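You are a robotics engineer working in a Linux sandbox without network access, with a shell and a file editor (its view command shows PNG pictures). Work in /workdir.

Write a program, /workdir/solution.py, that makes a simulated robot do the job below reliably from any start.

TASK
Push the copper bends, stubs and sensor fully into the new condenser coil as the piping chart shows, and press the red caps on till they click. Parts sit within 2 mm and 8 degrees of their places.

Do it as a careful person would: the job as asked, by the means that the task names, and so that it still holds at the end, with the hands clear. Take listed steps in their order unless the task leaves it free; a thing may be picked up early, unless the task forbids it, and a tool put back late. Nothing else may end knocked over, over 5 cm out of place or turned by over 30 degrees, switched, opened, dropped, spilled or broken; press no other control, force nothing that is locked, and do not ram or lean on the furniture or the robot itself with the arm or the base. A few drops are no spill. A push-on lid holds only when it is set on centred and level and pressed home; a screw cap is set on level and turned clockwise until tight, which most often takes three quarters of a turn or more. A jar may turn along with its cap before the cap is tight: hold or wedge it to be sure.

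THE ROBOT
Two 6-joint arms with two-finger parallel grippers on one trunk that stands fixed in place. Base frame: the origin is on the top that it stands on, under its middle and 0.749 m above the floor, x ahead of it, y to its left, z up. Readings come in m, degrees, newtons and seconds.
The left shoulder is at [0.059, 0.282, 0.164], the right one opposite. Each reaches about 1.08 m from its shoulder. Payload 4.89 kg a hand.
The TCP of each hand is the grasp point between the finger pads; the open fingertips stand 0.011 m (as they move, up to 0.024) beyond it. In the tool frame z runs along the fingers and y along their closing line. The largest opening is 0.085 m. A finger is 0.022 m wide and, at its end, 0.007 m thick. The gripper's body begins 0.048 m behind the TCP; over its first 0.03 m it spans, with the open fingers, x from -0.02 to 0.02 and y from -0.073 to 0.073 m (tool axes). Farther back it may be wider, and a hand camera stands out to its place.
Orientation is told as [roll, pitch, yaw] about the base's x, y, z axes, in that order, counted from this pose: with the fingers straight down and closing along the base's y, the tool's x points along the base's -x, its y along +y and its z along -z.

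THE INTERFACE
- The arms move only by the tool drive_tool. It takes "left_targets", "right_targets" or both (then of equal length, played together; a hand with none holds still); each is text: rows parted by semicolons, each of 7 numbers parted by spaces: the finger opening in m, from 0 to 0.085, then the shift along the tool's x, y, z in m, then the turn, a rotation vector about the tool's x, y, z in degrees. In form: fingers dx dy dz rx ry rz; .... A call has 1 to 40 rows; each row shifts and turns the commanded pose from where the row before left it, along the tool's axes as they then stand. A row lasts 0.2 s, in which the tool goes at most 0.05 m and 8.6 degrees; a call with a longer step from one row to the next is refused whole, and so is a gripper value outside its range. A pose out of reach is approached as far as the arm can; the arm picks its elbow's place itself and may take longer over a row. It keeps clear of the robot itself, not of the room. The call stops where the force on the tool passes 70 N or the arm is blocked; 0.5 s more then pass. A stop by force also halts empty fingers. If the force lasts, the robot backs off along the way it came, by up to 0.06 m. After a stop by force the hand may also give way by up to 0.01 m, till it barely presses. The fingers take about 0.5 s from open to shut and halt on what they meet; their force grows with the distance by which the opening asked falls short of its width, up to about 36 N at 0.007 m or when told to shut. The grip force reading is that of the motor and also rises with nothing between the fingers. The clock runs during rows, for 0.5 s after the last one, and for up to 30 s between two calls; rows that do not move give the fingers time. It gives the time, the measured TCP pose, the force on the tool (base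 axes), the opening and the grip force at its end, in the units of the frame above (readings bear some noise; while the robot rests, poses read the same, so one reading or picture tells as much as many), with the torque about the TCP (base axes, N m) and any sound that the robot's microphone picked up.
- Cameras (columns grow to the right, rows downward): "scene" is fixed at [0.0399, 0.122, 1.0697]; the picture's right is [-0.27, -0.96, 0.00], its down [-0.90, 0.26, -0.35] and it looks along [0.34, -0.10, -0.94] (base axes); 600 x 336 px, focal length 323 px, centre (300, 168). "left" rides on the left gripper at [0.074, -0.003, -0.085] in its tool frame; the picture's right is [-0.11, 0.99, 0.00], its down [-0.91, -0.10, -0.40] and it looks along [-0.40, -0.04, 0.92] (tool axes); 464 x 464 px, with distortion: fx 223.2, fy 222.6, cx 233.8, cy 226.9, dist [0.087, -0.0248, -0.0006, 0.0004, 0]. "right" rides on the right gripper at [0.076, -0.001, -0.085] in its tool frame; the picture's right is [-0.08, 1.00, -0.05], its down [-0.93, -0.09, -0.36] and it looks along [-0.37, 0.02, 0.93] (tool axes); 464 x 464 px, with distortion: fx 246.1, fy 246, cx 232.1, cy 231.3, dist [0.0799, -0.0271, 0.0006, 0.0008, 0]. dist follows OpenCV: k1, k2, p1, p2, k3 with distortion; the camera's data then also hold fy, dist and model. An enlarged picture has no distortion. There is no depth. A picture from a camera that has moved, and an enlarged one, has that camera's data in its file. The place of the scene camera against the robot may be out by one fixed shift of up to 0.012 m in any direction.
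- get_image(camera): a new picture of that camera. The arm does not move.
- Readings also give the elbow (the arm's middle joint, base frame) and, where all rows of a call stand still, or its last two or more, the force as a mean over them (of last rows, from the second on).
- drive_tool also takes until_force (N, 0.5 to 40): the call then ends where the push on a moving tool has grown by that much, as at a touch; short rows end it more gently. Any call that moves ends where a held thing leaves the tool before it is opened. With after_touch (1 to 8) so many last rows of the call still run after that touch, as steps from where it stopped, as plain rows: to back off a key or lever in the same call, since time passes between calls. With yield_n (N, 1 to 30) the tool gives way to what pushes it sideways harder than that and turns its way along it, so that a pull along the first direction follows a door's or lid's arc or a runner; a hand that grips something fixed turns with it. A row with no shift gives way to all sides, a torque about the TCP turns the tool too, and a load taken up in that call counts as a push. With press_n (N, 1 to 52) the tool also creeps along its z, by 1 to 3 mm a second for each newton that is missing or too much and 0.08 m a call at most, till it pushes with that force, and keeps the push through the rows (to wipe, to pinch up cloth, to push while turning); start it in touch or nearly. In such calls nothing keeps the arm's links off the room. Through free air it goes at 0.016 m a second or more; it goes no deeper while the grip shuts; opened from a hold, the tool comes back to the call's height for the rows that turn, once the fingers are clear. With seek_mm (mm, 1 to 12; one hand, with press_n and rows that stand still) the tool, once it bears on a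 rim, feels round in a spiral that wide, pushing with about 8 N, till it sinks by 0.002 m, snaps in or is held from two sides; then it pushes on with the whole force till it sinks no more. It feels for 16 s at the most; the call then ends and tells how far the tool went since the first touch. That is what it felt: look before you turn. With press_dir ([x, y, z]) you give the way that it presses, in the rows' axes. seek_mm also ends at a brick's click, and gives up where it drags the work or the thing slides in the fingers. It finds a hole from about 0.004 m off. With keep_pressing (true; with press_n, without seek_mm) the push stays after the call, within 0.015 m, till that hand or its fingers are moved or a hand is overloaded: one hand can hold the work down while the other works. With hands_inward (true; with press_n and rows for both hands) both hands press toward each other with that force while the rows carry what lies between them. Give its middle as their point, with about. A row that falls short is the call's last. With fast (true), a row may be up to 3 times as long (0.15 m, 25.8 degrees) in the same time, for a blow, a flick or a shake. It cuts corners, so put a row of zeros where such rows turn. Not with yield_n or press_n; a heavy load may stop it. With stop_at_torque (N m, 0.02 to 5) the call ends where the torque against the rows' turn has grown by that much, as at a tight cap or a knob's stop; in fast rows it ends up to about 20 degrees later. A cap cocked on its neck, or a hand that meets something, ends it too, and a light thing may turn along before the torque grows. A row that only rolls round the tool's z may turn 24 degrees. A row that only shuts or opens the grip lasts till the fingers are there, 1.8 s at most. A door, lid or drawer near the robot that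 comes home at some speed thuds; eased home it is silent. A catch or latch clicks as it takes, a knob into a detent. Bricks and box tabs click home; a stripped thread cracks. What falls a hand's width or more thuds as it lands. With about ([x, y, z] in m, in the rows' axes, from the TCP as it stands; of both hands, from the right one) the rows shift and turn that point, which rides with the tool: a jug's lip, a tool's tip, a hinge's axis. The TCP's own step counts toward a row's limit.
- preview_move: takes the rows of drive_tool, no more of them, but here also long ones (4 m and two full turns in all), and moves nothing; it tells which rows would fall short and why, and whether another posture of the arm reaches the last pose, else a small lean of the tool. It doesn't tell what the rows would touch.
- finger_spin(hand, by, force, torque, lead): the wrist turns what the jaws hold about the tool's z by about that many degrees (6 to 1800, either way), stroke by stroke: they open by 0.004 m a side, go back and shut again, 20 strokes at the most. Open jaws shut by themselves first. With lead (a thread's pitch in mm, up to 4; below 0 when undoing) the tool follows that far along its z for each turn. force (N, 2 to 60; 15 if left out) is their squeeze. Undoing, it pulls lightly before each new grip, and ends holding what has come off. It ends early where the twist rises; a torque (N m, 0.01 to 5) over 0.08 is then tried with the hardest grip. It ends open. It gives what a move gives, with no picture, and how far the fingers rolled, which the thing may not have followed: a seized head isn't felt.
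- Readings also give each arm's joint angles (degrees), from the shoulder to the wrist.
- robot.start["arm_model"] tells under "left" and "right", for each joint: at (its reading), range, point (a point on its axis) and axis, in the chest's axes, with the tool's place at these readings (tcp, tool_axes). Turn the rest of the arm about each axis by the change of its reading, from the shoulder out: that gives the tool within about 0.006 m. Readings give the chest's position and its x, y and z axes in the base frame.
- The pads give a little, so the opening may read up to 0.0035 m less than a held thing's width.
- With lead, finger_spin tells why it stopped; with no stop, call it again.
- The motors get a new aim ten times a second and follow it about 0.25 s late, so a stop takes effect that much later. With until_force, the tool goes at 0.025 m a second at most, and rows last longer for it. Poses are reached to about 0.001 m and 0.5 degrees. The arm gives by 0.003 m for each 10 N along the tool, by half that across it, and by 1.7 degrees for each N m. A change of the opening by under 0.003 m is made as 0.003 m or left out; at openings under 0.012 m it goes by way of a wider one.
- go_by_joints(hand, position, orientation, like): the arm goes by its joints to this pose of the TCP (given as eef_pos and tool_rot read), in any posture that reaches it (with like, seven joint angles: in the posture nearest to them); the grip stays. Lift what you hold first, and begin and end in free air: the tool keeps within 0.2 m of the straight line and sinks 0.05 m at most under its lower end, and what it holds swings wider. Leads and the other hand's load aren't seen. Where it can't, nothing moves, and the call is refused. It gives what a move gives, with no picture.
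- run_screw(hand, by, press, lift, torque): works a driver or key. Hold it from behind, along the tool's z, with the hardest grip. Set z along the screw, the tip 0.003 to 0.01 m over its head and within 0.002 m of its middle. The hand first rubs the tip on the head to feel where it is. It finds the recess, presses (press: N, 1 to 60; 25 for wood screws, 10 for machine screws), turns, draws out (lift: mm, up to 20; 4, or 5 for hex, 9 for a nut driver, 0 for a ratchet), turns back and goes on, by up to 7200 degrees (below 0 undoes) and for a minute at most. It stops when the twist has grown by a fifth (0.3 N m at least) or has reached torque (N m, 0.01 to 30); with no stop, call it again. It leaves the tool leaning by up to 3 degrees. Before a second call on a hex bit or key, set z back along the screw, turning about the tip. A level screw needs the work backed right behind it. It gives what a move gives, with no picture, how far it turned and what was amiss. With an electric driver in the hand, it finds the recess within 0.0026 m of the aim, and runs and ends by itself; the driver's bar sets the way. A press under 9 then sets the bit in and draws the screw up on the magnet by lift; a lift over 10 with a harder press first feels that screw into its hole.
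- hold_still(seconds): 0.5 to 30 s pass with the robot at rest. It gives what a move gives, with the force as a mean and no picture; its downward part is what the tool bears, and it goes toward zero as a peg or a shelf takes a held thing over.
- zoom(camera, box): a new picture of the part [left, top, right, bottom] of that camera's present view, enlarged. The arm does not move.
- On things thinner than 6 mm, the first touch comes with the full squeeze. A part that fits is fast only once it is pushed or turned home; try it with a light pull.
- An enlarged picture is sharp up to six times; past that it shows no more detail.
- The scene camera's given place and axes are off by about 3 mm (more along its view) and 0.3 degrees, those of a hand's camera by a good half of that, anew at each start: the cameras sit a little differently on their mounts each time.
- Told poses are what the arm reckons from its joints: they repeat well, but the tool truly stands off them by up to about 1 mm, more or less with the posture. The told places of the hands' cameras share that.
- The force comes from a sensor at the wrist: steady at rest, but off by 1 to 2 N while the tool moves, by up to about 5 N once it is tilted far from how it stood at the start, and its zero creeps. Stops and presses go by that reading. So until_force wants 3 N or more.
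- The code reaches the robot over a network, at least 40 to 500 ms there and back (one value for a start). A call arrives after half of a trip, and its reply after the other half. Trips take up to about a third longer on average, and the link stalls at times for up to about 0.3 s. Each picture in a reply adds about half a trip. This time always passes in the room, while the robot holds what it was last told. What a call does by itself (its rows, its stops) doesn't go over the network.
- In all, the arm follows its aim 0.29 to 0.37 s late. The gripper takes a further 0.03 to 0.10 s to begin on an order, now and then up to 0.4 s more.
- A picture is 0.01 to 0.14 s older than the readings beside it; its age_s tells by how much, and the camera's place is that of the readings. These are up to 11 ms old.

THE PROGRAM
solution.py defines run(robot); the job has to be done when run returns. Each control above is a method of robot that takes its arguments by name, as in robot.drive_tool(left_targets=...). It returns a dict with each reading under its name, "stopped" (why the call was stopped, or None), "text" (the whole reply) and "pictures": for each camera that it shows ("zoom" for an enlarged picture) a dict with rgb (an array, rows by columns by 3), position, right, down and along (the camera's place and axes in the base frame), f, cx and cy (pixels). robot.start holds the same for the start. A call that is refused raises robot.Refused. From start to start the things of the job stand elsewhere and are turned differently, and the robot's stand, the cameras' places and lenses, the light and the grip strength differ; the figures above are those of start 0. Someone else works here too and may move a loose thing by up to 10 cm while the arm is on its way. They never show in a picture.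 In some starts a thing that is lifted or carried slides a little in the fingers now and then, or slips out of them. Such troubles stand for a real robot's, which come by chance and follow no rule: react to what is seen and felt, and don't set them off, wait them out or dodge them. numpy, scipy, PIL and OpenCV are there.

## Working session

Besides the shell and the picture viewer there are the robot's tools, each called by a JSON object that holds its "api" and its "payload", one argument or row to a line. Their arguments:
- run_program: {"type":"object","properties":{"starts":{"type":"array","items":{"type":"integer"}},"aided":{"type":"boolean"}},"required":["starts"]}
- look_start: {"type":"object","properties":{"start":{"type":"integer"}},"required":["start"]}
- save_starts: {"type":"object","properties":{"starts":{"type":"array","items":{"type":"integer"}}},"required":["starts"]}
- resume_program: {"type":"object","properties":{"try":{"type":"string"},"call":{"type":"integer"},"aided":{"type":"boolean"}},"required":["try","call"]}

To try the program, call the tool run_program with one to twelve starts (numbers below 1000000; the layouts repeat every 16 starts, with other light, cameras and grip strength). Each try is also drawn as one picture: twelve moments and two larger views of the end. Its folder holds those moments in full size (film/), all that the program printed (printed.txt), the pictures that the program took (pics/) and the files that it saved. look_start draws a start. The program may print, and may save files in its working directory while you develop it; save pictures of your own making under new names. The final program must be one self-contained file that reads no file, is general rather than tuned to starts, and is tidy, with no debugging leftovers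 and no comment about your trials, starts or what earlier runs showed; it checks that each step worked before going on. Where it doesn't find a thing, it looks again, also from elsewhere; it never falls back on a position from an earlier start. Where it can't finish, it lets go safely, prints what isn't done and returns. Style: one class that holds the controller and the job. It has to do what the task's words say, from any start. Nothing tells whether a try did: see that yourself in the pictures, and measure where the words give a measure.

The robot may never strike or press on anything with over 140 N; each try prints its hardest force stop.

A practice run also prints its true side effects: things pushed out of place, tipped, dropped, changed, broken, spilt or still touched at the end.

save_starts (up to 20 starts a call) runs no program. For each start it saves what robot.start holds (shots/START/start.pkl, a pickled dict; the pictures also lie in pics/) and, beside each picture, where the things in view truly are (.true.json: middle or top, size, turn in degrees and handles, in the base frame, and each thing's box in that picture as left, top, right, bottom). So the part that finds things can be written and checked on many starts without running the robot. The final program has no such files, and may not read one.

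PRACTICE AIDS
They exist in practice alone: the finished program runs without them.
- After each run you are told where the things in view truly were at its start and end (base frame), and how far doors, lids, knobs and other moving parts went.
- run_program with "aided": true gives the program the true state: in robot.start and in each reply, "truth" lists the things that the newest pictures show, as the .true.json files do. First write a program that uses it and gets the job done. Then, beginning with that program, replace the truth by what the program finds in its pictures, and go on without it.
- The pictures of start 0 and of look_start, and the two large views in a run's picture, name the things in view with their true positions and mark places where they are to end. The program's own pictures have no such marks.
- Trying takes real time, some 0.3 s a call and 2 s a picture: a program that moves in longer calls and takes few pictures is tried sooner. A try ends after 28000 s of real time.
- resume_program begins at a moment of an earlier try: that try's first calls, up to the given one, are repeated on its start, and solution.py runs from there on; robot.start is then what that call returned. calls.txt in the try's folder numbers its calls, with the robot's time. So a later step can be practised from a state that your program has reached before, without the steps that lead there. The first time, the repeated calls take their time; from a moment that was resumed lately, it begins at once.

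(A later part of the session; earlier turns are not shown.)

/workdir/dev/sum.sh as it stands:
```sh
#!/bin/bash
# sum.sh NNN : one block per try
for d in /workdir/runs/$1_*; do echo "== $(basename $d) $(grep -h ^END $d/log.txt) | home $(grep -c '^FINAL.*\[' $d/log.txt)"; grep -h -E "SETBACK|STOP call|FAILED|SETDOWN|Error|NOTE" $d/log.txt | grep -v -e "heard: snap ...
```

{"api": "run_program", "payload": {
  "starts": [1,2,3,4,5,6,7,8,9,10,11,12],
  "aided": true
}}

```text
start 1: the program ran to its end; ended at 1510 s after 810 calls; force stops 0; side effects: none; picture: runs/012_start1/film.png
truly, at the start (base frame, m): short return bend middle [0.618, 0.343, 0.018], turned -126.0 degrees; short return bend middle [0.228, 0.119, 0.018], turned -139.0 degrees; short return bend middle [0.313, 0.387, 0.018], turned -147.0 degrees; short return bend middle [0.214, 0.259, 0.018], turned 117.0 degrees; short return bend middle [0.291, -0.227, 0.018], turned 114.0 degrees; short return bend middle [0.443, -0.431, 0.018], turned -47.0 degrees; short return bend middle [0.584, -0.284, 0.018], turned 115.0 degrees; short return bend middle [0.658, -0.35, 0.018], turned 78.0 degrees; tall crossover bend middle [0.38, 0.276, 0.033], turned -85.0 degrees; necked liquid stub middle [0.431, 0.052, 0.021], turned 1.0 degrees; collared gas stub middle [0.545, 0.274, 0.024], turned 130.0 degrees; tall crossover bend middle [0.431, -0.332, 0.033], turned -85.0 degrees; necked liquid stub middle [0.617, -0.374, 0.021], turned -52.0 degrees; collared gas stub middle [0.464, -0.055, 0.024], turned -107.0 degrees; blue coil sensor middle [0.29, 0.019, 0.02], turned 51.0 degrees; red dust cap middle [0.296, -0.116, 0.008], turned 91.0 degrees
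truly, at the end (base frame, m): short return bend middle [0.457, 0.395, 0.006], turned -34.0 degrees; short return bend middle [0.349, 0.132, 0.101], turned 155.0 degrees; short return bend middle [0.376, -0.195, 0.101], turned 155.0 degrees; short return bend middle [0.356, 0.043, 0.101], turned 155.0 degrees; short return bend middle [0.365, -0.062, 0.101], turned -145.0 degrees; short return bend middle [0.386, -0.157, 0.101], turned -85.0 degrees; short return bend middle [0.369, -0.106, 0.101], turned 155.0 degrees; short return bend middle [0.339, 0.094, 0.101], turned 95.0 degrees; tall crossover bend middle [0.356, 0.043, 0.109], turned 65.0 degrees; necked liquid stub middle [0.35, -0.04, 0.104], turned 67.0 degrees; collared gas stub middle [0.365, 0.096, 0.107], turned 64.0 degrees; tall crossover bend middle [0.369, -0.106, 0.109], turned 65.0 degrees; necked liquid stub middle [0.375, -0.023, 0.104], turned -44.0 degrees; collared gas stub middle [0.36, -0.159, 0.107], turned -106.0 degrees; blue coil sensor middle [0.294, 0.007, 0.005], turned 3.0 degrees; red dust cap middle [0.296, -0.116, 0.008], turned 91.0 degrees
Setback: the left hand has no clear way
Setback: the left hand has no clear way
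Setback: the left hand was held up
Setback: the left hand has no clear way
Setback: the left hand was held up
Setback: the left hand was held up
Setback: the short bend cannot be gripped where it is
Setback: the short bend cannot be gripped where it is
Setback: the short bend cannot be gripped where it is
Setback: the short bend cannot be gripped where it is
Setback: the short bend cannot be gripped where it is
Setback: the short bend cannot be gripped where it is
Setback: the short bend cannot be gripped where it is
Setback: the short bend cannot be gripped where it is
Setback: the short bend cannot be gripped where it is
Setback: the left hand was held up
Setback: the sensor is not in the fingers
Setback: no sensor is there on a closer look
Setback: no sensor is there on a closer look
Setback: the sensor cannot be gripped where it is
Setback: the sensor cannot be gripped where it is
Setback: the sensor cannot be gripped where it is
Setback: no sensor is there on a closer look
Setback: the right hand has no room there
Setback: the right hand has no room there
Setback: the right hand cannot get out of the way
Setback: the right hand has no room there
Setback: the right hand cannot get out of the way
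Setback: the right hand has no room there
Setback: the right hand has no room there
Setback: the right hand cannot get out of the way
Setback: the right hand has no room there
Setback: the right hand has no room there
Setback: the right hand has no room there
Setback: the right hand cannot get out of the way
Setback: the right hand cannot get out of the way
Setback: the right hand cannot get out of the way
Setback: the right hand cannot get out of the way
Not done: cap at front 11, cap at back 2, short bend at front 6-back 5, sensor at the well
CRASH

start 2: the program ran to its end; ended at 2450 s after 1222 calls; force stops 0; side effects: none; picture: runs/012_start2/film.png
truly, at the start (base frame, m): short return bend middle [0.223, 0.166, 0.015], turned 36.0 degrees; short return bend middle [0.361, 0.354, 0.015], turned -13.0 degrees; short return bend middle [0.409, 0.16, 0.015], turned -44.0 degrees; short return bend middle [0.412, 0.014, 0.019], turned -141.0 degrees; short return bend middle [0.276, 0.025, 0.015], turned 100.0 degrees; short return bend middle [0.592, -0.289, 0.015], turned -74.0 degrees; short return bend middle [0.432, -0.421, 0.015], turned -49.0 degrees; short return bend middle [0.505, -0.163, 0.015], turned 136.0 degrees; tall crossover bend middle [0.384, 0.274, 0.03], turned -87.0 degrees; necked liquid stub middle [0.466, 0.382, 0.018], turned -95.0 degrees; collared gas stub middle [0.467, -0.071, 0.021], turned 51.0 degrees; tall crossover bend middle [0.414, -0.335, 0.03], turned -87.0 degrees; necked liquid stub middle [0.515, -0.045, 0.018], turned -103.0 degrees; collared gas stub middle [0.514, -0.284, 0.021], turned 109.0 degrees; red dust cap middle [0.28, 0.369, 0.005], turned -121.0 degrees; red dust cap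 middle [0.252, -0.309, 0.005], turned -125.0 degrees
truly, at the end (base frame, m): short return bend middle [0.336, 0.097, 0.1], turned -87.0 degrees; short return bend middle [0.351, 0.044, 0.1], turned -27.0 degrees; short return bend middle [0.357, -0.063, 0.1], turned -147.0 degrees; short return bend middle [0.354, -0.002, 0.1], turned -147.0 degrees; short return bend middle [0.359, -0.109, 0.1], turned -27.0 degrees; short return bend middle [0.375, -0.162, 0.1], turned -87.0 degrees; short return bend middle [0.364, -0.2, 0.1], turned 153.0 degrees; tall crossover bend middle [0.21, 0.08, 0.023], turned 0.0 degrees; necked liquid stub middle [0.368, -0.024, 0.103], turned -158.0 degrees; collared gas stub middle [0.349, -0.163, 0.106], turned 65.0 degrees; tall crossover bend middle [0.359, -0.109, 0.108], turned 63.0 degrees; necked liquid stub middle [0.343, -0.041, 0.103], turned -75.0 degrees; collared gas stub middle [0.362, 0.098, 0.106], turned 101.0 degrees; blue coil sensor middle [0.314, -0.035, 0.088], turned 147.0 degrees; red dust cap middle [0.362, 0.098, 0.127], turned -113.0 degrees; red dust cap middle [0.349, -0.163, 0.127], turned -124.0 degrees
Setback: the short bend is not seen well in the fingers
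Setback: the cap is not in the fingers
Setback: the right hand has no clear way
Setback: no cap is there on a closer look
Setback: the right hand has no clear way
Setback: the right hand has no clear way
Setback: no cap is there on a closer look
Setback: the cap is not seen well in the fingers
Not done: tall bend at front 5-back 3

start 3: the program ran to its end; ended at 95 s after 46 calls; force stops 0; side effects: none; picture: runs/012_start3/film.png
truly, at the start (base frame, m): short return bend middle [0.457, 0.25, 0.012], turned -68.0 degrees; short return bend middle [0.247, -0.002, 0.012], turned -75.0 degrees; short return bend middle [0.429, -0.023, 0.012], turned -111.0 degrees; short return bend middle [0.563, 0.105, 0.012], turned -26.0 degrees; short return bend middle [0.238, -0.089, 0.012], turned -62.0 degrees; short return bend middle [0.424, -0.199, 0.012], turned -122.0 degrees; short return bend middle [0.441, -0.297, 0.012], turned -159.0 degrees; short return bend middle [0.562, -0.503, 0.012], turned -155.0 degrees; tall crossover bend middle [0.403, 0.141, 0.029], turned -95.0 degrees; necked liquid stub middle [0.32, 0.241, 0.016], turned 140.0 degrees; collared gas stub middle [0.44, -0.127, 0.019], turned -156.0 degrees; tall crossover bend middle [0.351, -0.466, 0.029], turned -95.0 degrees; collared gas stub middle [0.238, -0.299, 0.019], turned -110.0 degrees; blue coil sensor middle [0.496, -0.092, 0.014], turned -180.0 degrees; red dust cap middle [0.504, 0.046, 0.002], turned -63.0 degrees; red dust cap middle [0.194, -0.396, 0.002], turned 22.0 degrees
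truly, at the end (base frame, m): short return bend middle [0.457, 0.25, 0.012], turned -68.0 degrees; short return bend middle [0.247, -0.002, 0.012], turned -75.0 degrees; short return bend middle [0.429, -0.023, 0.012], turned -111.0 degrees; short return bend middle [0.563, 0.105, 0.012], turned -26.0 degrees; short return bend middle [0.238, -0.089, 0.012], turned -62.0 degrees; short return bend middle [0.424, -0.199, 0.012], turned -122.0 degrees; short return bend middle [0.441, -0.297, 0.012], turned -159.0 degrees; short return bend middle [0.562, -0.503, 0.012], turned -155.0 degrees; tall crossover bend middle [0.403, 0.141, 0.029], turned -95.0 degrees; necked liquid stub middle [0.32, 0.241, 0.016], turned 140.0 degrees; collared gas stub middle [0.44, -0.127, 0.019], turned -156.0 degrees; tall crossover bend middle [0.351, -0.466, 0.029], turned -95.0 degrees; necked liquid stub middle [0.201, -0.256, 0.016], turned 70.0 degrees; collared gas stub middle [0.238, -0.299, 0.019], turned -110.0 degrees; blue coil sensor middle [0.496, -0.092, 0.014], turned -180.0 degrees; red dust cap middle [0.504, 0.046, 0.002], turned -63.0 degrees
Setback: the left hand has no clear way
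Not done: no part is fitted

start 4: the program ran to its end; ended at 3560 s after 1975 calls; force stops 0; side effects: none; picture: runs/012_start4/film.png
truly, at the start (base frame, m): short return bend middle [0.34, 0.39, 0.012], turned 124.0 degrees; short return bend middle [0.217, 0.176, -0.001], turned 99.0 degrees; short return bend middle [0.221, 0.237, 0.012], turned -62.0 degrees; short return bend middle [0.395, 0.061, 0.012], turned -9.0 degrees; short return bend middle [0.409, -0.035, 0.012], turned 88.0 degrees; short return bend middle [0.399, -0.414, 0.012], turned -131.0 degrees; short return bend middle [0.357, -0.024, 0.012], turned -75.0 degrees; short return bend middle [0.139, -0.291, 0.012], turned -130.0 degrees; tall crossover bend middle [0.355, 0.285, 0.027], turned -95.0 degrees; necked liquid stub middle [0.226, 0.408, 0.015], turned 118.0 degrees; collared gas stub middle [0.445, 0.127, 0.018], turned -36.0 degrees; tall crossover bend middle [0.304, -0.323, 0.027], turned -95.0 degrees; necked liquid stub middle [0.238, -0.443, 0.015], turned -111.0 degrees; collared gas stub middle [0.187, -0.049, 0.018], turned -29.0 degrees; blue coil sensor middle [0.359, -0.135, 0.014], turned -81.0 degrees; red dust cap middle [0.359, -0.172, 0.002], turned -64.0 degrees
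truly, at the end (base frame, m): short return bend middle [0.535, 0.316, 0.012], turned -180.0 degrees; short return bend middle [0.217, 0.176, -0.001], turned 99.0 degrees; short return bend middle [0.221, 0.237, 0.012], turned -62.0 degrees; short return bend middle [0.395, 0.061, 0.012], turned -9.0 degrees; short return bend middle [0.409, -0.035, 0.012], turned 88.0 degrees; short return bend middle [0.399, -0.414, 0.012], turned -131.0 degrees; short return bend middle [0.357, -0.024, 0.012], turned -75.0 degrees; short return bend middle [0.139, -0.291, 0.012], turned -130.0 degrees; tall crossover bend middle [0.355, 0.285, 0.027], turned -95.0 degrees; necked liquid stub middle [0.303, 0.021, 0.098], turned 128.0 degrees; collared gas stub middle [0.313, 0.14, 0.101], turned -41.0 degrees; tall crossover bend middle [0.304, -0.323, 0.027], turned -95.0 degrees; necked liquid stub middle [0.276, 0.008, 0.098], turned -101.0 degrees; collared gas stub middle [0.266, -0.111, 0.101], turned -32.0 degrees; blue coil sensor middle [0.136, -0.132, 0.014], turned -103.0 degrees; red dust cap middle [0.359, -0.172, 0.002], turned -64.0 degrees
Setback: no sensor is there on a closer look
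Setback: no cap is there on a closer look
Setback: no cap is there on a closer look
Setback: no cap is there on a closer look
Setback: no cap is there on a closer look
Setback: no cap is there on a closer look
Setback: no cap is there on a closer look
Setback: no cap is there on a closer look
Setback: no cap is there on a closer look
Setback: no cap is there on a closer look
Setback: no cap is there on a closer look
Not done: cap at front 11, cap at back 2, short bend at front 1-back 1, short bend at front 2-front 3, short bend at front 4-back 4, tall bend at front 5-back 3, short bend at front 6-back 5, short bend at front 8-back 7, short bend at front 9-back 9, tall bend at front 10-back 8, short bend at front 12-back 12, short bend at back 10-back 11, sensor at the well

start 5: the program ran to its end; ended at 1694 s after 910 calls; force stops 1, the hardest at 70 N; side effects: none; picture: runs/012_start5/film.png
truly, at the start (base frame, m): short return bend middle [0.461, 0.008, 0.019], turned -64.0 degrees; short return bend middle [0.358, 0.323, 0.019], turned -152.0 degrees; short return bend middle [0.188, -0.043, 0.019], turned 149.0 degrees; short return bend middle [0.45, -0.103, 0.019], turned 99.0 degrees; short return bend middle [0.406, -0.179, 0.019], turned -131.0 degrees; short return bend middle [0.46, -0.357, 0.019], turned -128.0 degrees; short return bend middle [0.222, -0.145, 0.006], turned -69.0 degrees; short return bend middle [0.178, -0.323, 0.019], turned 78.0 degrees; tall crossover bend middle [0.37, 0.217, 0.035], turned -92.0 degrees; necked liquid stub middle [0.239, 0.282, 0.022], turned 9.0 degrees; collared gas stub middle [0.276, 0.072, 0.033], turned 10.0 degrees; tall crossover bend middle [0.341, -0.387, 0.035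], turned -94.0 degrees; necked liquid stub middle [0.216, -0.219, 0.022], turned 82.0 degrees; collared gas stub middle [0.289, -0.527, 0.025], turned 110.0 degrees; red dust cap middle [0.252, -0.033, 0.009], turned 0.0 degrees; red dust cap middle [0.259, -0.314, 0.009], turned 152.0 degrees
truly, at the end (base frame, m): short return bend middle [0.304, 0.035, 0.105], turned 87.0 degrees; short return bend middle [0.319, 0.073, 0.105], turned 147.0 degrees; short return bend middle [0.314, -0.02, 0.105], turned 147.0 degrees; short return bend middle [0.302, -0.269, 0.105], turned 147.0 degrees; short return bend middle [0.307, -0.176, 0.105], turned 147.0 degrees; short return bend middle [0.318, -0.231, 0.105], turned -93.0 degrees; short return bend middle [0.222, -0.145, 0.006], turned -69.0 degrees; short return bend middle [0.309, -0.129, 0.105], turned 27.0 degrees; tall crossover bend middle [0.315, -0.02, 0.114], turned -123.0 degrees; necked liquid stub middle [0.239, 0.282, 0.022], turned 9.0 degrees; collared gas stub middle [0.331, 0.033, 0.112], turned 9.0 degrees; tall crossover bend middle [0.307, -0.176, 0.114], turned -123.0 degrees; necked liquid stub middle [0.325, -0.091, 0.109], turned 81.0 degrees; collared gas stub middle [0.291, -0.23, 0.112], turned -81.0 degrees; blue coil sensor middle [0.269, -0.096, 0.094], turned 28.0 degrees; red dust cap middle [0.446, 0.075, 0.009], turned -158.0 degrees
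Setback: the short bend cannot be gripped where it is
Setback: the short bend cannot be gripped where it is
Setback: the short bend cannot be gripped where it is
Setback: the short bend cannot be gripped where it is
Setback: the short bend cannot be gripped where it is
Setback: the short bend cannot be gripped where it is
Setback: the short bend cannot be gripped where it is
Setback: the short bend cannot be gripped where it is
Setback: the short bend cannot be gripped where it is
Setback: the short bend cannot be gripped where it is
Setback: the short bend cannot be gripped where it is
Setback: the short bend cannot be gripped where it is
Setback: the left hand was held up
Setback: the right hand was held up
Setback: the collared stub is not in the fingers
Setback: no collared stub is there on a closer look
Setback: the left hand was held up
Setback: the left hand was held up
Setback: the left hand was held up
Setback: no necked stub is there on a closer look
Setback: the left hand was held up
Setback: the left hand was held up
Setback: the left hand was held up
Setback: no collared stub is there on a closer look
Setback: the left hand was held up
Setback: the left hand was held up
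Setback: the left hand was held up
Setback: no cap is there on a closer look
Setback: no cap is there on a closer look
Setback: no cap is there on a closer look
Setback: no cap is there on a closer look
Setback: there is no room to set the cap down
Setback: there is no room to set the cap down
Setback: the left hand has no clear way
Setback: there is no room to set the cap down
Setback: the left hand has no clear way
Setback: there is no room to set the cap down
Setback: the left hand has no clear way
Setback: there is no room to set the cap down
Setback: no cap is there on a closer look
Setback: there is no room to set the cap down
Setback: no cap is there on a closer look
Setback: there is no room to set the cap down
Setback: no cap is there on a closer look
Setback: there is no room to set the cap down
Setback: there is no room to set the cap down
Not done: necked stub at front 7, cap at front 11, cap at back 2, short bend at front 6-back 5

start 6: the program ran to its end; ended at 1104 s after 658 calls; force stops 0; side effects: none; picture: runs/012_start6/film.png
truly, at the start (base frame, m): short return bend middle [0.233, 0.184, 0.011], turned -9.0 degrees; short return bend middle [0.392, 0.039, 0.016], turned 5.0 degrees; short return bend middle [0.467, 0.147, 0.011], turned -46.0 degrees; short return bend middle [0.372, 0.373, 0.011], turned -131.0 degrees; short return bend middle [0.42, -0.464, 0.011], turned -21.0 degrees; short return bend middle [0.268, -0.454, 0.011], turned 66.0 degrees; tall crossover bend middle [0.402, 0.258, 0.027], turned -97.0 degrees; necked liquid stub middle [0.581, 0.222, 0.015], turned -174.0 degrees; collared gas stub middle [0.511, 0.304, 0.018], turned -23.0 degrees; tall crossover bend middle [0.33,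 -0.347, 0.027], turned -97.0 degrees; necked liquid stub middle [0.214, -0.102, 0.015], turned 40.0 degrees; collared gas stub middle [0.4, -0.186, 0.018], turned -5.0 degrees; blue coil sensor middle [0.438, 0.0, 0.013], turned 82.0 degrees; red dust cap middle [0.259, 0.144, 0.002], turned -154.0 degrees; red dust cap middle [0.475, 0.008, 0.002], turned -128.0 degrees; piping chart middle [0.577, -0.081, 0.119], turned -97.0 degrees
truly, at the end (base frame, m): short return bend middle [0.325, 0.09, 0.096], turned 83.0 degrees; short return bend middle [0.326, -0.009, 0.096], turned 23.0 degrees; short return bend middle [0.332, 0.036, 0.096], turned -37.0 degrees; short return bend middle [0.343, 0.126, 0.096], turned 143.0 degrees; short return bend middle [0.314, -0.115, 0.096], turned 143.0 degrees; short return bend middle [0.32, -0.069, 0.096], turned -157.0 degrees; short return bend middle [0.303, -0.205, 0.096], turned -37.0 degrees; short return bend middle [0.321, -0.169, 0.096], turned 83.0 degrees; tall crossover bend middle [0.332, 0.036, 0.104], turned -127.0 degrees; necked liquid stub middle [0.337, -0.033, 0.099], turned 124.0 degrees; collared gas stub middle [0.351, 0.087, 0.102], turned 53.0 degrees; tall crossover bend middle [0.314, -0.115, 0.104], turned -127.0 degrees; necked liquid stub middle [0.309, -0.045, 0.099], turned 61.0 degrees; collared gas stub middle [0.295, -0.166, 0.102], turned -9.0 degrees; blue coil sensor middle [0.282, -0.035, 0.085], turned 72.0 degrees; red dust cap middle [0.259, 0.144, 0.002], turned -154.0 degrees
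Setback: the right hand was held up
Setback: the right hand was held up
Setback: no cap is there on a closer look
Setback: no cap is there on a closer look
Setback: no cap is there on a closer look
Setback: no cap is there on a closer look
Setback: no cap is there on a closer look
Setback: no cap is there on a closer look
Setback: no cap is there on a closer look
Setback: no cap is there on a closer look
Setback: no cap is there on a closer look
Setback: no cap is there on a closer look
Setback: no cap is there on a closer look
Not done: cap at front 11, cap at back 2

start 7: the program ran to its end; ended at 1399 s after 795 calls; force stops 1, the hardest at 70 N; side effects: none; picture: runs/012_start7/film.png
truly, at the start (base frame, m): short return bend middle [0.306, 0.325, 0.016], turned 92.0 degrees; short return bend middle [0.554, 0.252, 0.016], turned -22.0 degrees; short return bend middle [0.246, 0.168, 0.016], turned 103.0 degrees; short return bend middle [0.25, -0.021, 0.016], turned 36.0 degrees; short return bend middle [0.272, -0.513, 0.016], turned -47.0 degrees; short return bend middle [0.409, -0.196, 0.004], turned -47.0 degrees; short return bend middle [0.419, -0.298, 0.016], turned -13.0 degrees; short return bend middle [0.499, -0.454, 0.016], turned 145.0 degrees; tall crossover bend middle [0.403, 0.209, 0.031], turned -94.0 degrees; necked liquid stub middle [0.454, 0.071, 0.019], turned -156.0 degrees; collared gas stub middle [0.248, 0.041, 0.022], turned -107.0 degrees; tall crossover bend middle [0.364, -0.4, 0.031], turned -94.0 degrees; necked liquid stub middle [0.422, -0.129, 0.019], turned 55.0 degrees; collared gas stub middle [0.254, -0.207, 0.022], turned 167.0 degrees; blue coil sensor middle [0.43, -0.013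, 0.018], turned 110.0 degrees; red dust cap middle [0.484, 0.116, 0.006], turned -25.0 degrees
truly, at the end (base frame, m): short return bend middle [0.336, 0.035, 0.099], turned 86.0 degrees; short return bend middle [0.345, -0.018, 0.099], turned 146.0 degrees; short return bend middle [0.343, -0.063, 0.099], turned 26.0 degrees; short return bend middle [0.336, -0.167, 0.099], turned -34.0 degrees; short return bend middle [0.409, -0.196, 0.004], turned -47.0 degrees; short return bend middle [0.33, -0.256, 0.099], turned -34.0 degrees; short return bend middle [0.345, -0.22, 0.099], turned -94.0 degrees; tall crossover bend middle [0.346, -0.018, 0.107], turned -124.0 degrees; necked liquid stub middle [0.354, -0.086, 0.102], turned 135.0 degrees; collared gas stub middle [0.362, 0.033, 0.105], turned -18.0 degrees; tall crossover bend middle [0.336, -0.167, 0.107], turned -124.0 degrees; necked liquid stub middle [0.327, -0.099, 0.102], turned 67.0 degrees; collared gas stub middle [0.319, -0.218, 0.105], turned 163.0 degrees; blue coil sensor middle [0.301, -0.089, 0.088], turned 165.0 degrees; red dust cap middle [0.484, 0.116, 0.006], turned -25.0 degrees; red dust cap middle [0.208, -0.158, 0.006], turned 126.0 degrees
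Setback: the right hand was held up
Setback: the short bend cannot be gripped where it is
Setback: the short bend cannot be gripped where it is
Setback: the short bend cannot be gripped where it is
Setback: the short bend cannot be gripped where it is
Setback: the short bend cannot be gripped where it is
Setback: the short bend cannot be gripped where it is
Setback: the short bend cannot be gripped where it is
Setback: the short bend cannot be gripped where it is
Setback: the short bend cannot be gripped where it is
Setback: the short bend cannot be gripped where it is
Setback: the short bend cannot be gripped where it is
Setback: the short bend cannot be gripped where it is
Setback: the right hand was held up
Setback: the left hand was held up
Setback: the necked stub is not in the fingers
Setback: no cap is there on a closer look
Setback: no cap is there on a closer look
Setback: no cap is there on a closer look
Setback: no cap is there on a closer look
Setback: no cap is there on a closer look
Setback: no cap is there on a closer look
Setback: no cap is there on a closer look
Setback: no cap is there on a closer look
Setback: no cap is there on a closer look
Setback: the right hand has no clear way
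Setback: no cap is there on a closer look
Setback: no cap is there on a closer look
Not done: cap at front 11, cap at back 2, short bend at front 8-back 7

start 8: the program ran to its end; ended at 1876 s after 1007 calls; force stops 0; side effects: none; picture: runs/012_start8/film.png
truly, at the start (base frame, m): short return bend middle [0.603, 0.191, 0.018], turned 136.0 degrees; short return bend middle [0.438, -0.114, 0.018], turned -90.0 degrees; short return bend middle [0.518, 0.232, 0.018], turned 101.0 degrees; short return bend middle [0.276, -0.482, 0.018], turned -87.0 degrees; short return bend middle [0.323, -0.477, 0.018], turned -35.0 degrees; short return bend middle [0.498, -0.395, 0.018], turned -130.0 degrees; short return bend middle [0.409, -0.483, 0.018], turned 66.0 degrees; tall crossover bend middle [0.405, 0.241, 0.034], turned -93.0 degrees; necked liquid stub middle [0.433, -0.045, 0.021], turned -62.0 degrees; collared gas stub middle [0.471, -0.141, 0.024], turned -110.0 degrees; tall crossover bend middle [0.371, -0.368, 0.034], turned -93.0 degrees; necked liquid stub middle [0.479, -0.243, 0.021], turned -125.0 degrees; collared gas stub middle [0.418, -0.226, 0.024], turned -65.0 degrees; red dust cap middle [0.571, 0.309, 0.008], turned -55.0 degrees; red dust cap middle [0.439, 0.017, 0.008], turned -71.0 degrees; piping chart middle [0.609, -0.09, 0.128], turned -96.0 degrees
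truly, at the end (base frame, m): short return bend middle [0.348, 0.018, 0.105], turned 147.0 degrees; short return bend middle [0.334, -0.232, 0.105], turned -33.0 degrees; short return bend middle [0.338, 0.073, 0.105], turned -93.0 degrees; short return bend middle [0.276, -0.482, 0.018], turned -87.0 degrees; short return bend middle [0.366, -0.279, 0.008], turned -16.0 degrees; short return bend middle [0.339, -0.139, 0.105], turned 147.0 degrees; short return bend middle [0.35, -0.194, 0.105], turned 87.0 degrees; tall crossover bend middle [0.348, 0.017, 0.113], turned -123.0 degrees; necked liquid stub middle [0.358, -0.054, 0.108], turned -69.0 degrees; collared gas stub middle [0.323, -0.193, 0.111], turned -109.0 degrees; tall crossover bend middle [0.339, -0.139, 0.113], turned -123.0 degrees; necked liquid stub middle [0.33, -0.068, 0.108], turned -162.0 degrees; collared gas stub middle [0.365, 0.071, 0.111], turned -99.0 degrees; blue coil sensor middle [0.541, -0.473, 0.02], turned -27.0 degrees; red dust cap middle [0.439, 0.017, 0.008], turned -71.0 degrees; piping chart middle [0.609, -0.09, 0.128], turned -96.0 degrees
Setback: the right hand was held up
Setback: the right hand was held up
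Setback: the short bend is not in the fingers
Setback: the right hand was held up
Setback: the right hand was held up
Setback: the right hand was held up
Setback: the short bend cannot be gripped where it is
Setback: the right hand was held up
Setback: the short bend cannot be gripped where it is
Setback: the right hand was held up
Setback: the short bend cannot be gripped where it is
Setback: the right hand was held up
Setback: the short bend cannot be gripped where it is
Setback: the right hand was held up
Setback: the short bend cannot be gripped where it is
Setback: the right hand was held up
Setback: the short bend cannot be gripped where it is
Setback: the right hand was held up
Setback: the short bend cannot be gripped where it is
Setback: the right hand was held up
Setback: the short bend cannot be gripped where it is
Setback: the right hand was held up
Setback: the short bend cannot be gripped where it is
Setback: no necked stub is there on a closer look
Setback: the sensor is not seen well in the fingers
Setback: the sensor is not seen well in the fingers
Setback: the sensor is not seen well in the fingers
Setback: the sensor is not seen well in the fingers
Setback: the sensor is not seen well in the fingers
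Setback: the right hand was held up
Setback: the sensor is not in the fingers
Setback: the sensor is not seen well in the fingers
Setback: the sensor is not seen well in the fingers
Setback: the sensor is not seen well in the fingers
Setback: the sensor is not seen well in the fingers
Setback: no cap is there on a closer look
Setback: the left hand was held up
Setback: the right hand has no clear way
Setback: the right hand has no clear way
Setback: no cap is there on a closer look
Setback: the right hand has no clear way
Setback: the right hand has no clear way
Setback: the right hand has no clear way
Setback: no cap is there on a closer look
Setback: no cap is there on a closer look
Not done: cap at front 11, short bend at front 6-back 5, short bend at front 8-back 7, sensor at the well

start 9: the program ran to its end; ended at 83 s after 46 calls; force stops 0; side effects: none; picture: runs/012_start9/film.png
truly, at the start (base frame, m): short return bend middle [0.469, -0.039, 0.015], turned -47.0 degrees; short return bend middle [0.66, 0.095, 0.015], turned 73.0 degrees; short return bend middle [0.205, -0.071, 0.015], turned 167.0 degrees; short return bend middle [0.307, 0.266, 0.015], turned -135.0 degrees; short return bend middle [0.456, -0.253, 0.015], turned -35.0 degrees; short return bend middle [0.482, -0.311, 0.015], turned -10.0 degrees; short return bend middle [0.323, -0.557, 0.015], turned -3.0 degrees; short return bend middle [0.244, -0.293, 0.015], turned -158.0 degrees; tall crossover bend middle [0.415, 0.155, 0.031], turned -93.0 degrees; necked liquid stub middle [0.468, 0.223, 0.018], turned 7.0 degrees; collared gas stub middle [0.504, -0.112, 0.021], turned -179.0 degrees; tall crossover bend middle [0.381, -0.454, 0.031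], turned -93.0 degrees; necked liquid stub middle [0.454, -0.178, 0.018], turned -93.0 degrees; collared gas stub middle [0.33, -0.448, 0.029], turned -17.0 degrees; blue coil sensor middle [0.413, -0.137, 0.017], turned 176.0 degrees; red dust cap middle [0.447, -0.099, 0.005], turned -128.0 degrees
truly, at the end (base frame, m): short return bend middle [0.469, -0.039, 0.015], turned -47.0 degrees; short return bend middle [0.66, 0.095, 0.015], turned 73.0 degrees; short return bend middle [0.205, -0.071, 0.015], turned 167.0 degrees; short return bend middle [0.307, 0.266, 0.015], turned -135.0 degrees; short return bend middle [0.456, -0.253, 0.015], turned -35.0 degrees; short return bend middle [0.482, -0.311, 0.015], turned -10.0 degrees; short return bend middle [0.323, -0.557, 0.015], turned -3.0 degrees; short return bend middle [0.244, -0.293, 0.015], turned -158.0 degrees; tall crossover bend middle [0.415, 0.155, 0.031], turned -93.0 degrees; necked liquid stub middle [0.468, 0.223, 0.018], turned 7.0 degrees; collared gas stub middle [0.504, -0.112, 0.021], turned -179.0 degrees; tall crossover bend middle [0.381, -0.454, 0.031], turned -93.0 degrees; necked liquid stub middle [0.454, -0.178, 0.018], turned -93.0 degrees; collared gas stub middle [0.33, -0.448, 0.029], turned -17.0 degrees; blue coil sensor middle [0.413, -0.137, 0.017], turned 176.0 degrees; red dust cap middle [0.447, -0.099, 0.005], turned -128.0 degrees
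Setback: the left hand was held up
Not done: no part is fitted

start 10: the program ran to its end; ended at 87 s after 46 calls; force stops 0; side effects: none; picture: runs/012_start10/film.png
truly, at the start (base frame, m): short return bend middle [0.451, 0.279, 0.014], turned 93.0 degrees; short return bend middle [0.508, 0.159, 0.014], turned -53.0 degrees; short return bend middle [0.351, 0.272, 0.014], turned -65.0 degrees; short return bend middle [0.422, -0.036, 0.014], turned -13.0 degrees; short return bend middle [0.228, -0.192, 0.014], turned -154.0 degrees; short return bend middle [0.455, -0.209, 0.014], turned -118.0 degrees; short return bend middle [0.384, -0.295, 0.001], turned 84.0 degrees; tall crossover bend middle [0.394, 0.162, 0.03], turned -94.0 degrees; necked liquid stub middle [0.414, 0.256, 0.017], turned -122.0 degrees; collared gas stub middle [0.465, 0.03, 0.02], turned -80.0 degrees; tall crossover bend middle [0.348, -0.453, 0.03], turned -94.0 degrees; necked liquid stub middle [0.427, -0.281, 0.017], turned 42.0 degrees; collared gas stub middle [0.319, -0.572, 0.02], turned 23.0 degrees; red dust cap middle [0.221, -0.271, 0.004], turned 121.0 degrees; red dust cap middle [0.443, -0.14, 0.004], turned -54.0 degrees; piping chart middle [0.582, -0.109, 0.128], turned -93.0 degrees
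truly, at the end (base frame, m): short return bend middle [0.451, 0.279, 0.014], turned 93.0 degrees; short return bend middle [0.508, 0.159, 0.014], turned -53.0 degrees; short return bend middle [0.351, 0.272, 0.014], turned -65.0 degrees; short return bend middle [0.422, -0.036, 0.014], turned -13.0 degrees; short return bend middle [0.228, -0.192, 0.014], turned -154.0 degrees; short return bend middle [0.455, -0.209, 0.014], turned -118.0 degrees; short return bend middle [0.384, -0.295, 0.001], turned 84.0 degrees; short return bend middle [0.175, -0.539, 0.014], turned -141.0 degrees; tall crossover bend middle [0.394, 0.162, 0.03], turned -94.0 degrees; necked liquid stub middle [0.414, 0.256, 0.017], turned -122.0 degrees; collared gas stub middle [0.465, 0.03, 0.02], turned -80.0 degrees; tall crossover bend middle [0.348, -0.453, 0.03], turned -94.0 degrees; necked liquid stub middle [0.427, -0.281, 0.017], turned 42.0 degrees; collared gas stub middle [0.319, -0.572, 0.02], turned 23.0 degrees; red dust cap middle [0.221, -0.271, 0.004], turned 121.0 degrees; red dust cap middle [0.443, -0.14, 0.004], turned -54.0 degrees
Setback: the left hand has no clear way
Not done: no part is fitted

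start 11: the program ran to its end; ended at 88 s after 40 calls; force stops 0; side effects: none; picture: runs/012_start11/film.png
truly, at the start (base frame, m): short return bend middle [0.342, 0.142, 0.012], turned -9.0 degrees; short return bend middle [0.248, 0.151, 0.012], turned 155.0 degrees; short return bend middle [0.525, 0.02, 0.012], turned -163.0 degrees; short return bend middle [0.405, -0.197, 0.012], turned -6.0 degrees; short return bend middle [0.28, -0.729, 0.012], turned 39.0 degrees; short return bend middle [0.455, -0.404, 0.012], turned -104.0 degrees; short return bend middle [0.211, -0.334, 0.012], turned 104.0 degrees; short return bend middle [0.32, -0.507, 0.012], turned 155.0 degrees; tall crossover bend middle [0.383, 0.017, 0.028], turned -96.0 degrees; necked liquid stub middle [0.437, -0.101, 0.015], turned -61.0 degrees; collared gas stub middle [0.396, -0.245, 0.018], turned -148.0 degrees; tall crossover bend middle [0.324, -0.59, 0.028], turned -96.0 degrees; necked liquid stub middle [0.168, -0.672, 0.015], turned -171.0 degrees; collared gas stub middle [0.464, -0.578, 0.018], turned -30.0 degrees; blue coil sensor middle [0.386, -0.353, 0.014], turned -62.0 degrees; red dust cap middle [0.236, -0.148, 0.002], turned -50.0 degrees
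truly, at the end (base frame, m): short return bend middle [0.342, 0.142, 0.012], turned -9.0 degrees; short return bend middle [0.248, 0.151, 0.012], turned 155.0 degrees; short return bend middle [0.525, 0.02, 0.012], turned -163.0 degrees; short return bend middle [0.405, -0.197, 0.012], turned -6.0 degrees; short return bend middle [0.28, -0.729, 0.012], turned 39.0 degrees; short return bend middle [0.455, -0.404, 0.012], turned -104.0 degrees; short return bend middle [0.211, -0.334, 0.012], turned 104.0 degrees; short return bend middle [0.32, -0.507, 0.012], turned 155.0 degrees; tall crossover bend middle [0.383, 0.017, 0.028], turned -96.0 degrees; necked liquid stub middle [0.437, -0.101, 0.015], turned -61.0 degrees; collared gas stub middle [0.396, -0.245, 0.018], turned -148.0 degrees; tall crossover bend middle [0.324, -0.59, 0.028], turned -96.0 degrees; necked liquid stub middle [0.168, -0.672, 0.015], turned -171.0 degrees; collared gas stub middle [0.464, -0.578, 0.018], turned -30.0 degrees; blue coil sensor middle [0.386, -0.353, 0.014], turned -62.0 degrees; red dust cap middle [0.236, -0.148, 0.002], turned -50.0 degrees
Setback: the left hand has no clear way
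Setback: the left hand cannot get out of the way
Not done: no part is fitted

start 12: the program ran to its end; ended at 1095 s after 530 calls; force stops 2, the hardest at 70 N; side effects: none; picture: runs/012_start12/film.png
truly, at the start (base frame, m): short return bend middle [0.248, 0.199, 0.009], turned -19.0 degrees; short return bend middle [0.315, 0.347, 0.009], turned 81.0 degrees; short return bend middle [0.255, 0.024, 0.009], turned -62.0 degrees; short return bend middle [0.415, -0.037, 0.009], turned -131.0 degrees; short return bend middle [0.237, -0.188, 0.009], turned 12.0 degrees; short return bend middle [0.212, -0.47, 0.009], turned 151.0 degrees; short return bend middle [0.203, -0.348, 0.009], turned -109.0 degrees; short return bend middle [0.389, -0.452, 0.009], turned 14.0 degrees; tall crossover bend middle [0.402, 0.235, 0.025], turned -94.0 degrees; necked liquid stub middle [0.346, 0.187, 0.02], turned 145.0 degrees; tall crossover bend middle [0.36, -0.374, 0.025], turned -94.0 degrees; necked liquid stub middle [0.479, -0.303, 0.013], turned -103.0 degrees; collared gas stub middle [0.43, -0.258, 0.016], turned 112.0 degrees; blue coil sensor middle [0.417, 0.08, 0.011], turned 62.0 degrees; red dust cap middle [0.453, -0.1, 0.0], turned 22.0 degrees; red dust cap middle [0.435, -0.209, 0.0], turned -177.0 degrees
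truly, at the end (base frame, m): short return bend middle [0.333, 0.063, 0.093], turned 86.0 degrees; short return bend middle [0.348, 0.1, 0.093], turned -34.0 degrees; short return bend middle [0.342, 0.009, 0.093], turned -34.0 degrees; short return bend middle [0.34, -0.036, 0.093], turned -154.0 degrees; short return bend middle [0.326, -0.232, 0.093], turned -34.0 degrees; short return bend middle [0.342, -0.196, 0.093], turned 86.0 degrees; short return bend middle [0.335, -0.097, 0.093], turned -154.0 degrees; short return bend middle [0.332, -0.142, 0.093], turned -34.0 degrees; tall crossover bend middle [0.343, 0.009, 0.102], turned -124.0 degrees; necked liquid stub middle [0.351, -0.06, 0.097], turned 81.0 degrees; collared gas stub middle [0.359, 0.061, 0.1], turned 15.0 degrees; tall crossover bend middle [0.332, -0.142, 0.102], turned -124.0 degrees; necked liquid stub middle [0.324, -0.073, 0.097], turned -80.0 degrees; collared gas stub middle [0.316, -0.194, 0.1], turned 108.0 degrees; blue coil sensor middle [0.297, -0.063, 0.082], turned 76.0 degrees; red dust cap middle [0.316, -0.194, 0.121], turned -12.0 degrees
Setback: the right hand was held up
Setback: the left hand was held up
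All parts are pressed home.
```

```bash
cd /workdir && dev/sum.sh 012; df -h . | tail -1; du -sh runs
```

```text
== 012_start1 END 13 calls 810 pics 236 t 1510.4 real 1379 cpu 67 | home 0
  INSERT FAILED
  INSERT FAILED
  INSERT FAILED
  SETDOWN [ 491.7 -140.2   -1.1] upright call 106
SETBACK the left hand has no clear way call 122 t 228.1 ['handle', 'handle', 'measure_held', 'travel']
  SETDOWN [ 659.5 -226.4   -1.1] upright call 123
SETBACK the left hand has no clear way call 123 t 229.7 ['recover', 'put_aside', 'set_down', 'set_down', 'travel']
   NOTE call 128 t 239.6 ['heard: thud']
== 012_start10 END 0 calls 46 pics 14 t 87.0 real 67 cpu 2 | home 0
SETBACK the left hand has no clear way call 44 t 79.3 ['prepare', 'read_chart', 'travel']
== 012_start11 END 0 calls 40 pics 14 t 88.3 real 67 cpu 2 | home 0
SETBACK the left hand has no clear way call 39 t 86.8 ['prepare', 'calibrate', 'travel']
SETBACK the left hand cannot get out of the way call 40 t 88.3 ['park']
== 012_start12 END 17 calls 523 pics 115 t 1081.9 real 961 cpu 27 | home 17
   STOP call 97 stopped in row 5 (left hand): the force on the tool passed its limit at 70 N (the readings are from after the stop); the commanded pos
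   STOP call 275 stopped in row 5 (right hand): the force on the tool passed its limit at 70 N (the readings are from after the stop); the commanded p
SETBACK the right hand was held up call 433 t 890.1 ['handle', 'handle', 'examine', 'travel', 'park', 'go']
SETBACK the left hand was held up call 465 t 960.1 ['handle', 'handle', 'examine', 'travel', 'park', 'go']
== 012_start2 END 16 calls 1215 pics 285 t 2438.7 real 2196 cpu 58 | home 16
  INSERT FAILED
  INSERT FAILED
  INSERT FAILED
SETBACK the short bend is not seen well in the fingers call 187 t 341.4 ['handle', 'handle', 'measure_held']
  SETDOWN [209.1  80.5  -3.9] upright call 187
  INSERT FAILED
  INSERT FAILED
  INSERT FAILED
== 012_start3 END 0 calls 46 pics 14 t 95.0 real 73 cpu 2 | home 0
SETBACK the left hand has no clear way call 44 t 86.9 ['prepare', 'read_chart', 'travel']
== 012_start4 END 4 calls 1969 pics 494 t 3552.7 real 3323 cpu 102 | home 4
  INSERT FAILED
  INSERT FAILED
  INSERT FAILED
  SETDOWN [534.8 315.2  -6.5] upright call 107
  INSERT FAILED
  INSERT FAILED
  INSERT FAILED
  SETDOWN [534.8 315.2  -6.5] upright call 146
== 012_start5 END 13 calls 904 pics 292 t 1684.7 real 1481 cpu 106 | home 13
   STOP call 96 stopped in row 6 (left hand): the force on the tool passed its limit at 70 N (the readings are from after the stop); the commanded pos
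   NOTE call 169 t 316.3 ['the right tool went since the first touch: [-0.0005, -0.0005, -0.006]']
SETBACK the short bend cannot be gripped where it is call 258 t 478.6 ['handle', 'handle']
SETBACK the short bend cannot be gripped where it is call 263 t 485.4 ['handle', 'handle']
SETBACK the short bend cannot be gripped where it is call 268 t 492.4 ['handle', 'handle']
SETBACK the short bend cannot be gripped where it is call 298 t 545.0 ['handle', 'handle']
SETBACK the short bend cannot be gripped where it is call 303 t 552.4 ['handle', 'handle']
SETBACK the short bend cannot be gripped where it is call 308 t 559.6 ['handle', 'handle']
== 012_start6 END 15 calls 652 pics 190 t 1096.6 real 1011 cpu 43 | home 15
   NOTE call 180 t 297.8 ["right hand out of reach, approached as far as the arm can: row 2 (row 2: the arm would meet the robot's body; short by 0.00
SETBACK the right hand was held up call 180 t 297.8 ['handle', 'handle', 'pick', 'pick', 'go']
   NOTE call 241 t 406.7 ["right hand out of reach, approached as far as the arm can: row 2 (row 2: the arm would meet the robot's body; short by 0.00
SETBACK the right hand was held up call 241 t 406.7 ['handle', 'handle', 'pick', 'pick', 'go']
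   NOTE call 249 t 419.1 ["right hand out of reach, approached as far as the arm can: row 2 (row 2: the arm would meet the robot's body; short by 0.00
SETBACK no cap is there on a closer look call 506 t 856.4 ['handle', 'handle', 'examine']
SETBACK no cap is there on a closer look call 513 t 869.1 ['handle', 'handle', 'examine']
SETBACK no cap is there on a closer look call 520 t 880.6 ['handle', 'handle', 'examine']
== 012_start7 END 14 calls 789 pics 244 t 1390.1 real 1229 cpu 61 | home 14
   NOTE call 216 t 388.9 ["right hand out of reach, approached as far as the arm can: row 2 (row 2: the arm would meet the robot's body; short by 0.00
SETBACK the right hand was held up call 216 t 388.9 ['handle', 'handle', 'pick', 'pick', 'go']
SETBACK the short bend cannot be gripped where it is call 245 t 442.3 ['handle', 'handle']
SETBACK the short bend cannot be gripped where it is call 275 t 495.0 ['handle', 'handle']
SETBACK the short bend cannot be gripped where it is call 280 t 501.7 ['handle', 'handle']
SETBACK the short bend cannot be gripped where it is call 310 t 548.5 ['handle', 'handle']
SETBACK the short bend cannot be gripped where it is call 315 t 554.5 ['handle', 'handle']
SETBACK the short bend cannot be gripped where it is call 320 t 562.0 ['handle', 'handle']
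== 012_start8 END 13 calls 1001 pics 312 t 1867.1 real 1591 cpu 83 | home 13
   NOTE call 209 t 413.3 ["right hand out of reach, approached as far as the arm can: row 2 (row 2: the arm would meet the robot's body; short by 0.00
SETBACK the right hand was held up call 209 t 413.3 ['handle', 'handle', 'pick', 'pick', 'go']
   STOP call 220 stopped in row 12 (right hand): the held thing left the tool; the commanded pose is now the measured one
   NOTE call 220 t 432.6 ['heard: thud']
SETBACK the right hand was held up call 220 t 432.6 ['handle', 'handle', 'measure_held', 'travel', 'go']
  SETDOWN [ 560.5 -474.    -1.5] upright call 220
SETBACK the short bend is not in the fingers call 221 t 435.7 ['recover', 'put_aside', 'set_down', 'set_down', 'check_grip']
   NOTE call 254 t 498.8 ["right hand out of reach, approached as far as the arm can: row 2 (row 2: the arm would meet the robot's body; short by 0.00
== 012_start9 END 0 calls 46 pics 14 t 83.3 real 59 cpu 2 | home 0
   NOTE call 45 t 77.1 ['left hand out of reach, approached as far as the arm can: row 6 (row 6: the arm would meet the other arm; short by 0.035 m an
SETBACK the left hand was held up call 45 t 77.1 ['prepare', 'read_chart', 'travel', 'go']
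/dev/vda        252G  4.4G   77G   6% /
2.9G	runs
```

```bash
cd /workdir/runs && grep -B1 "out of reach" 012_*/log.txt | grep -v '^--' | sed -e 's/012_start//; s/.log.txt//; s/hand out of reach, approached as far as the arm can//; s/the arm would meet//g' | cut -c1-210 | awk '{k=$1; n[k]++; if(n[k]<=4) print}'
```

```text
1-   NOTE call 128 t 239.6 ['heard: thud']
1:   NOTE call 131 t 250.6 ["left : row 2 (row 2:  the robot's body; short by 0.006 m and 0.0 degrees)"]
1-  pick left w 11.6 cost -0.6 tooltilt 0 room 5.6 q [ 10. -35. 160. 125.  90. -53.] call 404
1:   NOTE call 408 t 782.2 ["left : row 2 (row 2:  the robot's body; short by 0.008 m and 0.0 degrees)"]
1-  pick left w 11.6 cost -0.6 tooltilt 0 room 5.5 q [ 10. -35. 160. 125.  90. -52.] call 413
1:   NOTE call 416 t 794.3 ["left : row 2 (row 2:  the robot's body; short by 0.009 m and 0.0 degrees)"]
5-  pick left w 6.3 cost -1.0 tooltilt 0 room 7.0 q [  1. -36. 158. 123.  90.   2.] call 444
5:   NOTE call 448 t 818.3 ["left : row 1 (row 1:  the robot's body; short by 0.005 m and 0.0 degrees)"]
5-  pick left w 6.3 cost -0.7 tooltilt 0 room 8.6 q [  2. -35. 158. 123.  90.   5.] call 528
5:   NOTE call 532 t 985.2 ["left : row 2 (row 2:  the robot's body; short by 0.018 m and 0.0 degrees)"]
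5-  pick left w 6.3 cost -0.9 tooltilt 1 room 9.3 q [  1. -36. 159. 123.  90.  16.] call 538
5:   NOTE call 541 t 1001.1 ["left : row 2 (row 2:  the robot's body; short by 0.02 m and 0.0 degrees)"]
5-  pick left w 6.3 cost -1.0 tooltilt 1 room 8.4 q [  3. -35. 159. 124.  91.   0.] call 573
5:   NOTE call 577 t 1068.5 ["left : row 2 (row 2:  the robot's body; short by 0.02 m and 0.0 degrees)"]
5-HANDLE necked [238.8 281.8  21.6] call 672 t 1243.1 cpu 66
5-HANDLE necked [238.8 281.8  21.6] call 674 t 1247.3 cpu 66
6-  pick right w 11.7 cost 0.6 tooltilt 15 room 11.7 q [ -2. -35. 159. 113.  80.  41.] call 176
6:   NOTE call 180 t 297.8 ["right : row 2 (row 2:  the robot's body; short by 0.006 m and 0.0 degrees)"]
6-  pick right w 11.7 cost 0.3 tooltilt 16 room 8.5 q [ -4. -36. 159. 112.  79.  40.] call 237
6:   NOTE call 241 t 406.7 ["right : row 2 (row 2:  the robot's body; short by 0.005 m and 0.0 degrees)"]
6-  pick right w 11.7 cost 0.3 tooltilt 15 room 11.6 q [ -3. -36. 159. 112.  80.  41.] call 246
6:   NOTE call 249 t 419.1 ["right : row 2 (row 2:  the robot's body; short by 0.004 m and 0.0 degrees)"]
7-  pick right w 11.6 cost -1.2 tooltilt 0 room 8.0 q [-59. -31. 159. 128.  90. -12.] call 212
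7:   NOTE call 216 t 388.9 ["right : row 2 (row 2:  the robot's body; short by 0.004 m and 0.0 degrees)"]
8-  pick right w 12.1 cost -1.1 tooltilt 0 room 6.2 q [-53. -34. 160. 125.  90.  34.] call 205
8:   NOTE call 209 t 413.3 ["right : row 2 (row 2:  the robot's body; short by 0.008 m and 0.0 degrees)"]
8-  pick right w 12.1 cost -1.1 tooltilt 1 room 4.8 q [-52. -34. 160. 126.  91.  35.] call 250
8:   NOTE call 254 t 498.8 ["right : row 2 (row 2:  the robot's body; short by 0.009 m and 0.0 degrees)"]
8-  pick right w 12.1 cost -1.1 tooltilt 0 room 5.0 q [-53. -35. 160. 125.  90.  33.] call 259
8:   NOTE call 262 t 513.4 ["right : row 2 (row 2:  the robot's body; short by 0.01 m and 0.0 degrees)"]
8-  pick right w 12.1 cost -1.1 tooltilt 0 room 5.8 q [-52. -34. 160. 126.  90.  34.] call 292
8:   NOTE call 296 t 572.5 ["right : row 2 (row 2:  the robot's body; short by 0.006 m and 0.0 degrees)"]
9-coil [ 0.3538 -0.1469  0.0898 -3.2016  0.985 ] [-2.7 -2.  -0.5] [0.0011 0.0935 0.0065] 0.08978571608492267
9:   NOTE call 45 t 77.1 ['left : row 6 (row 6:  the other arm; short by 0.035 m and 6.0 degrees)']
```

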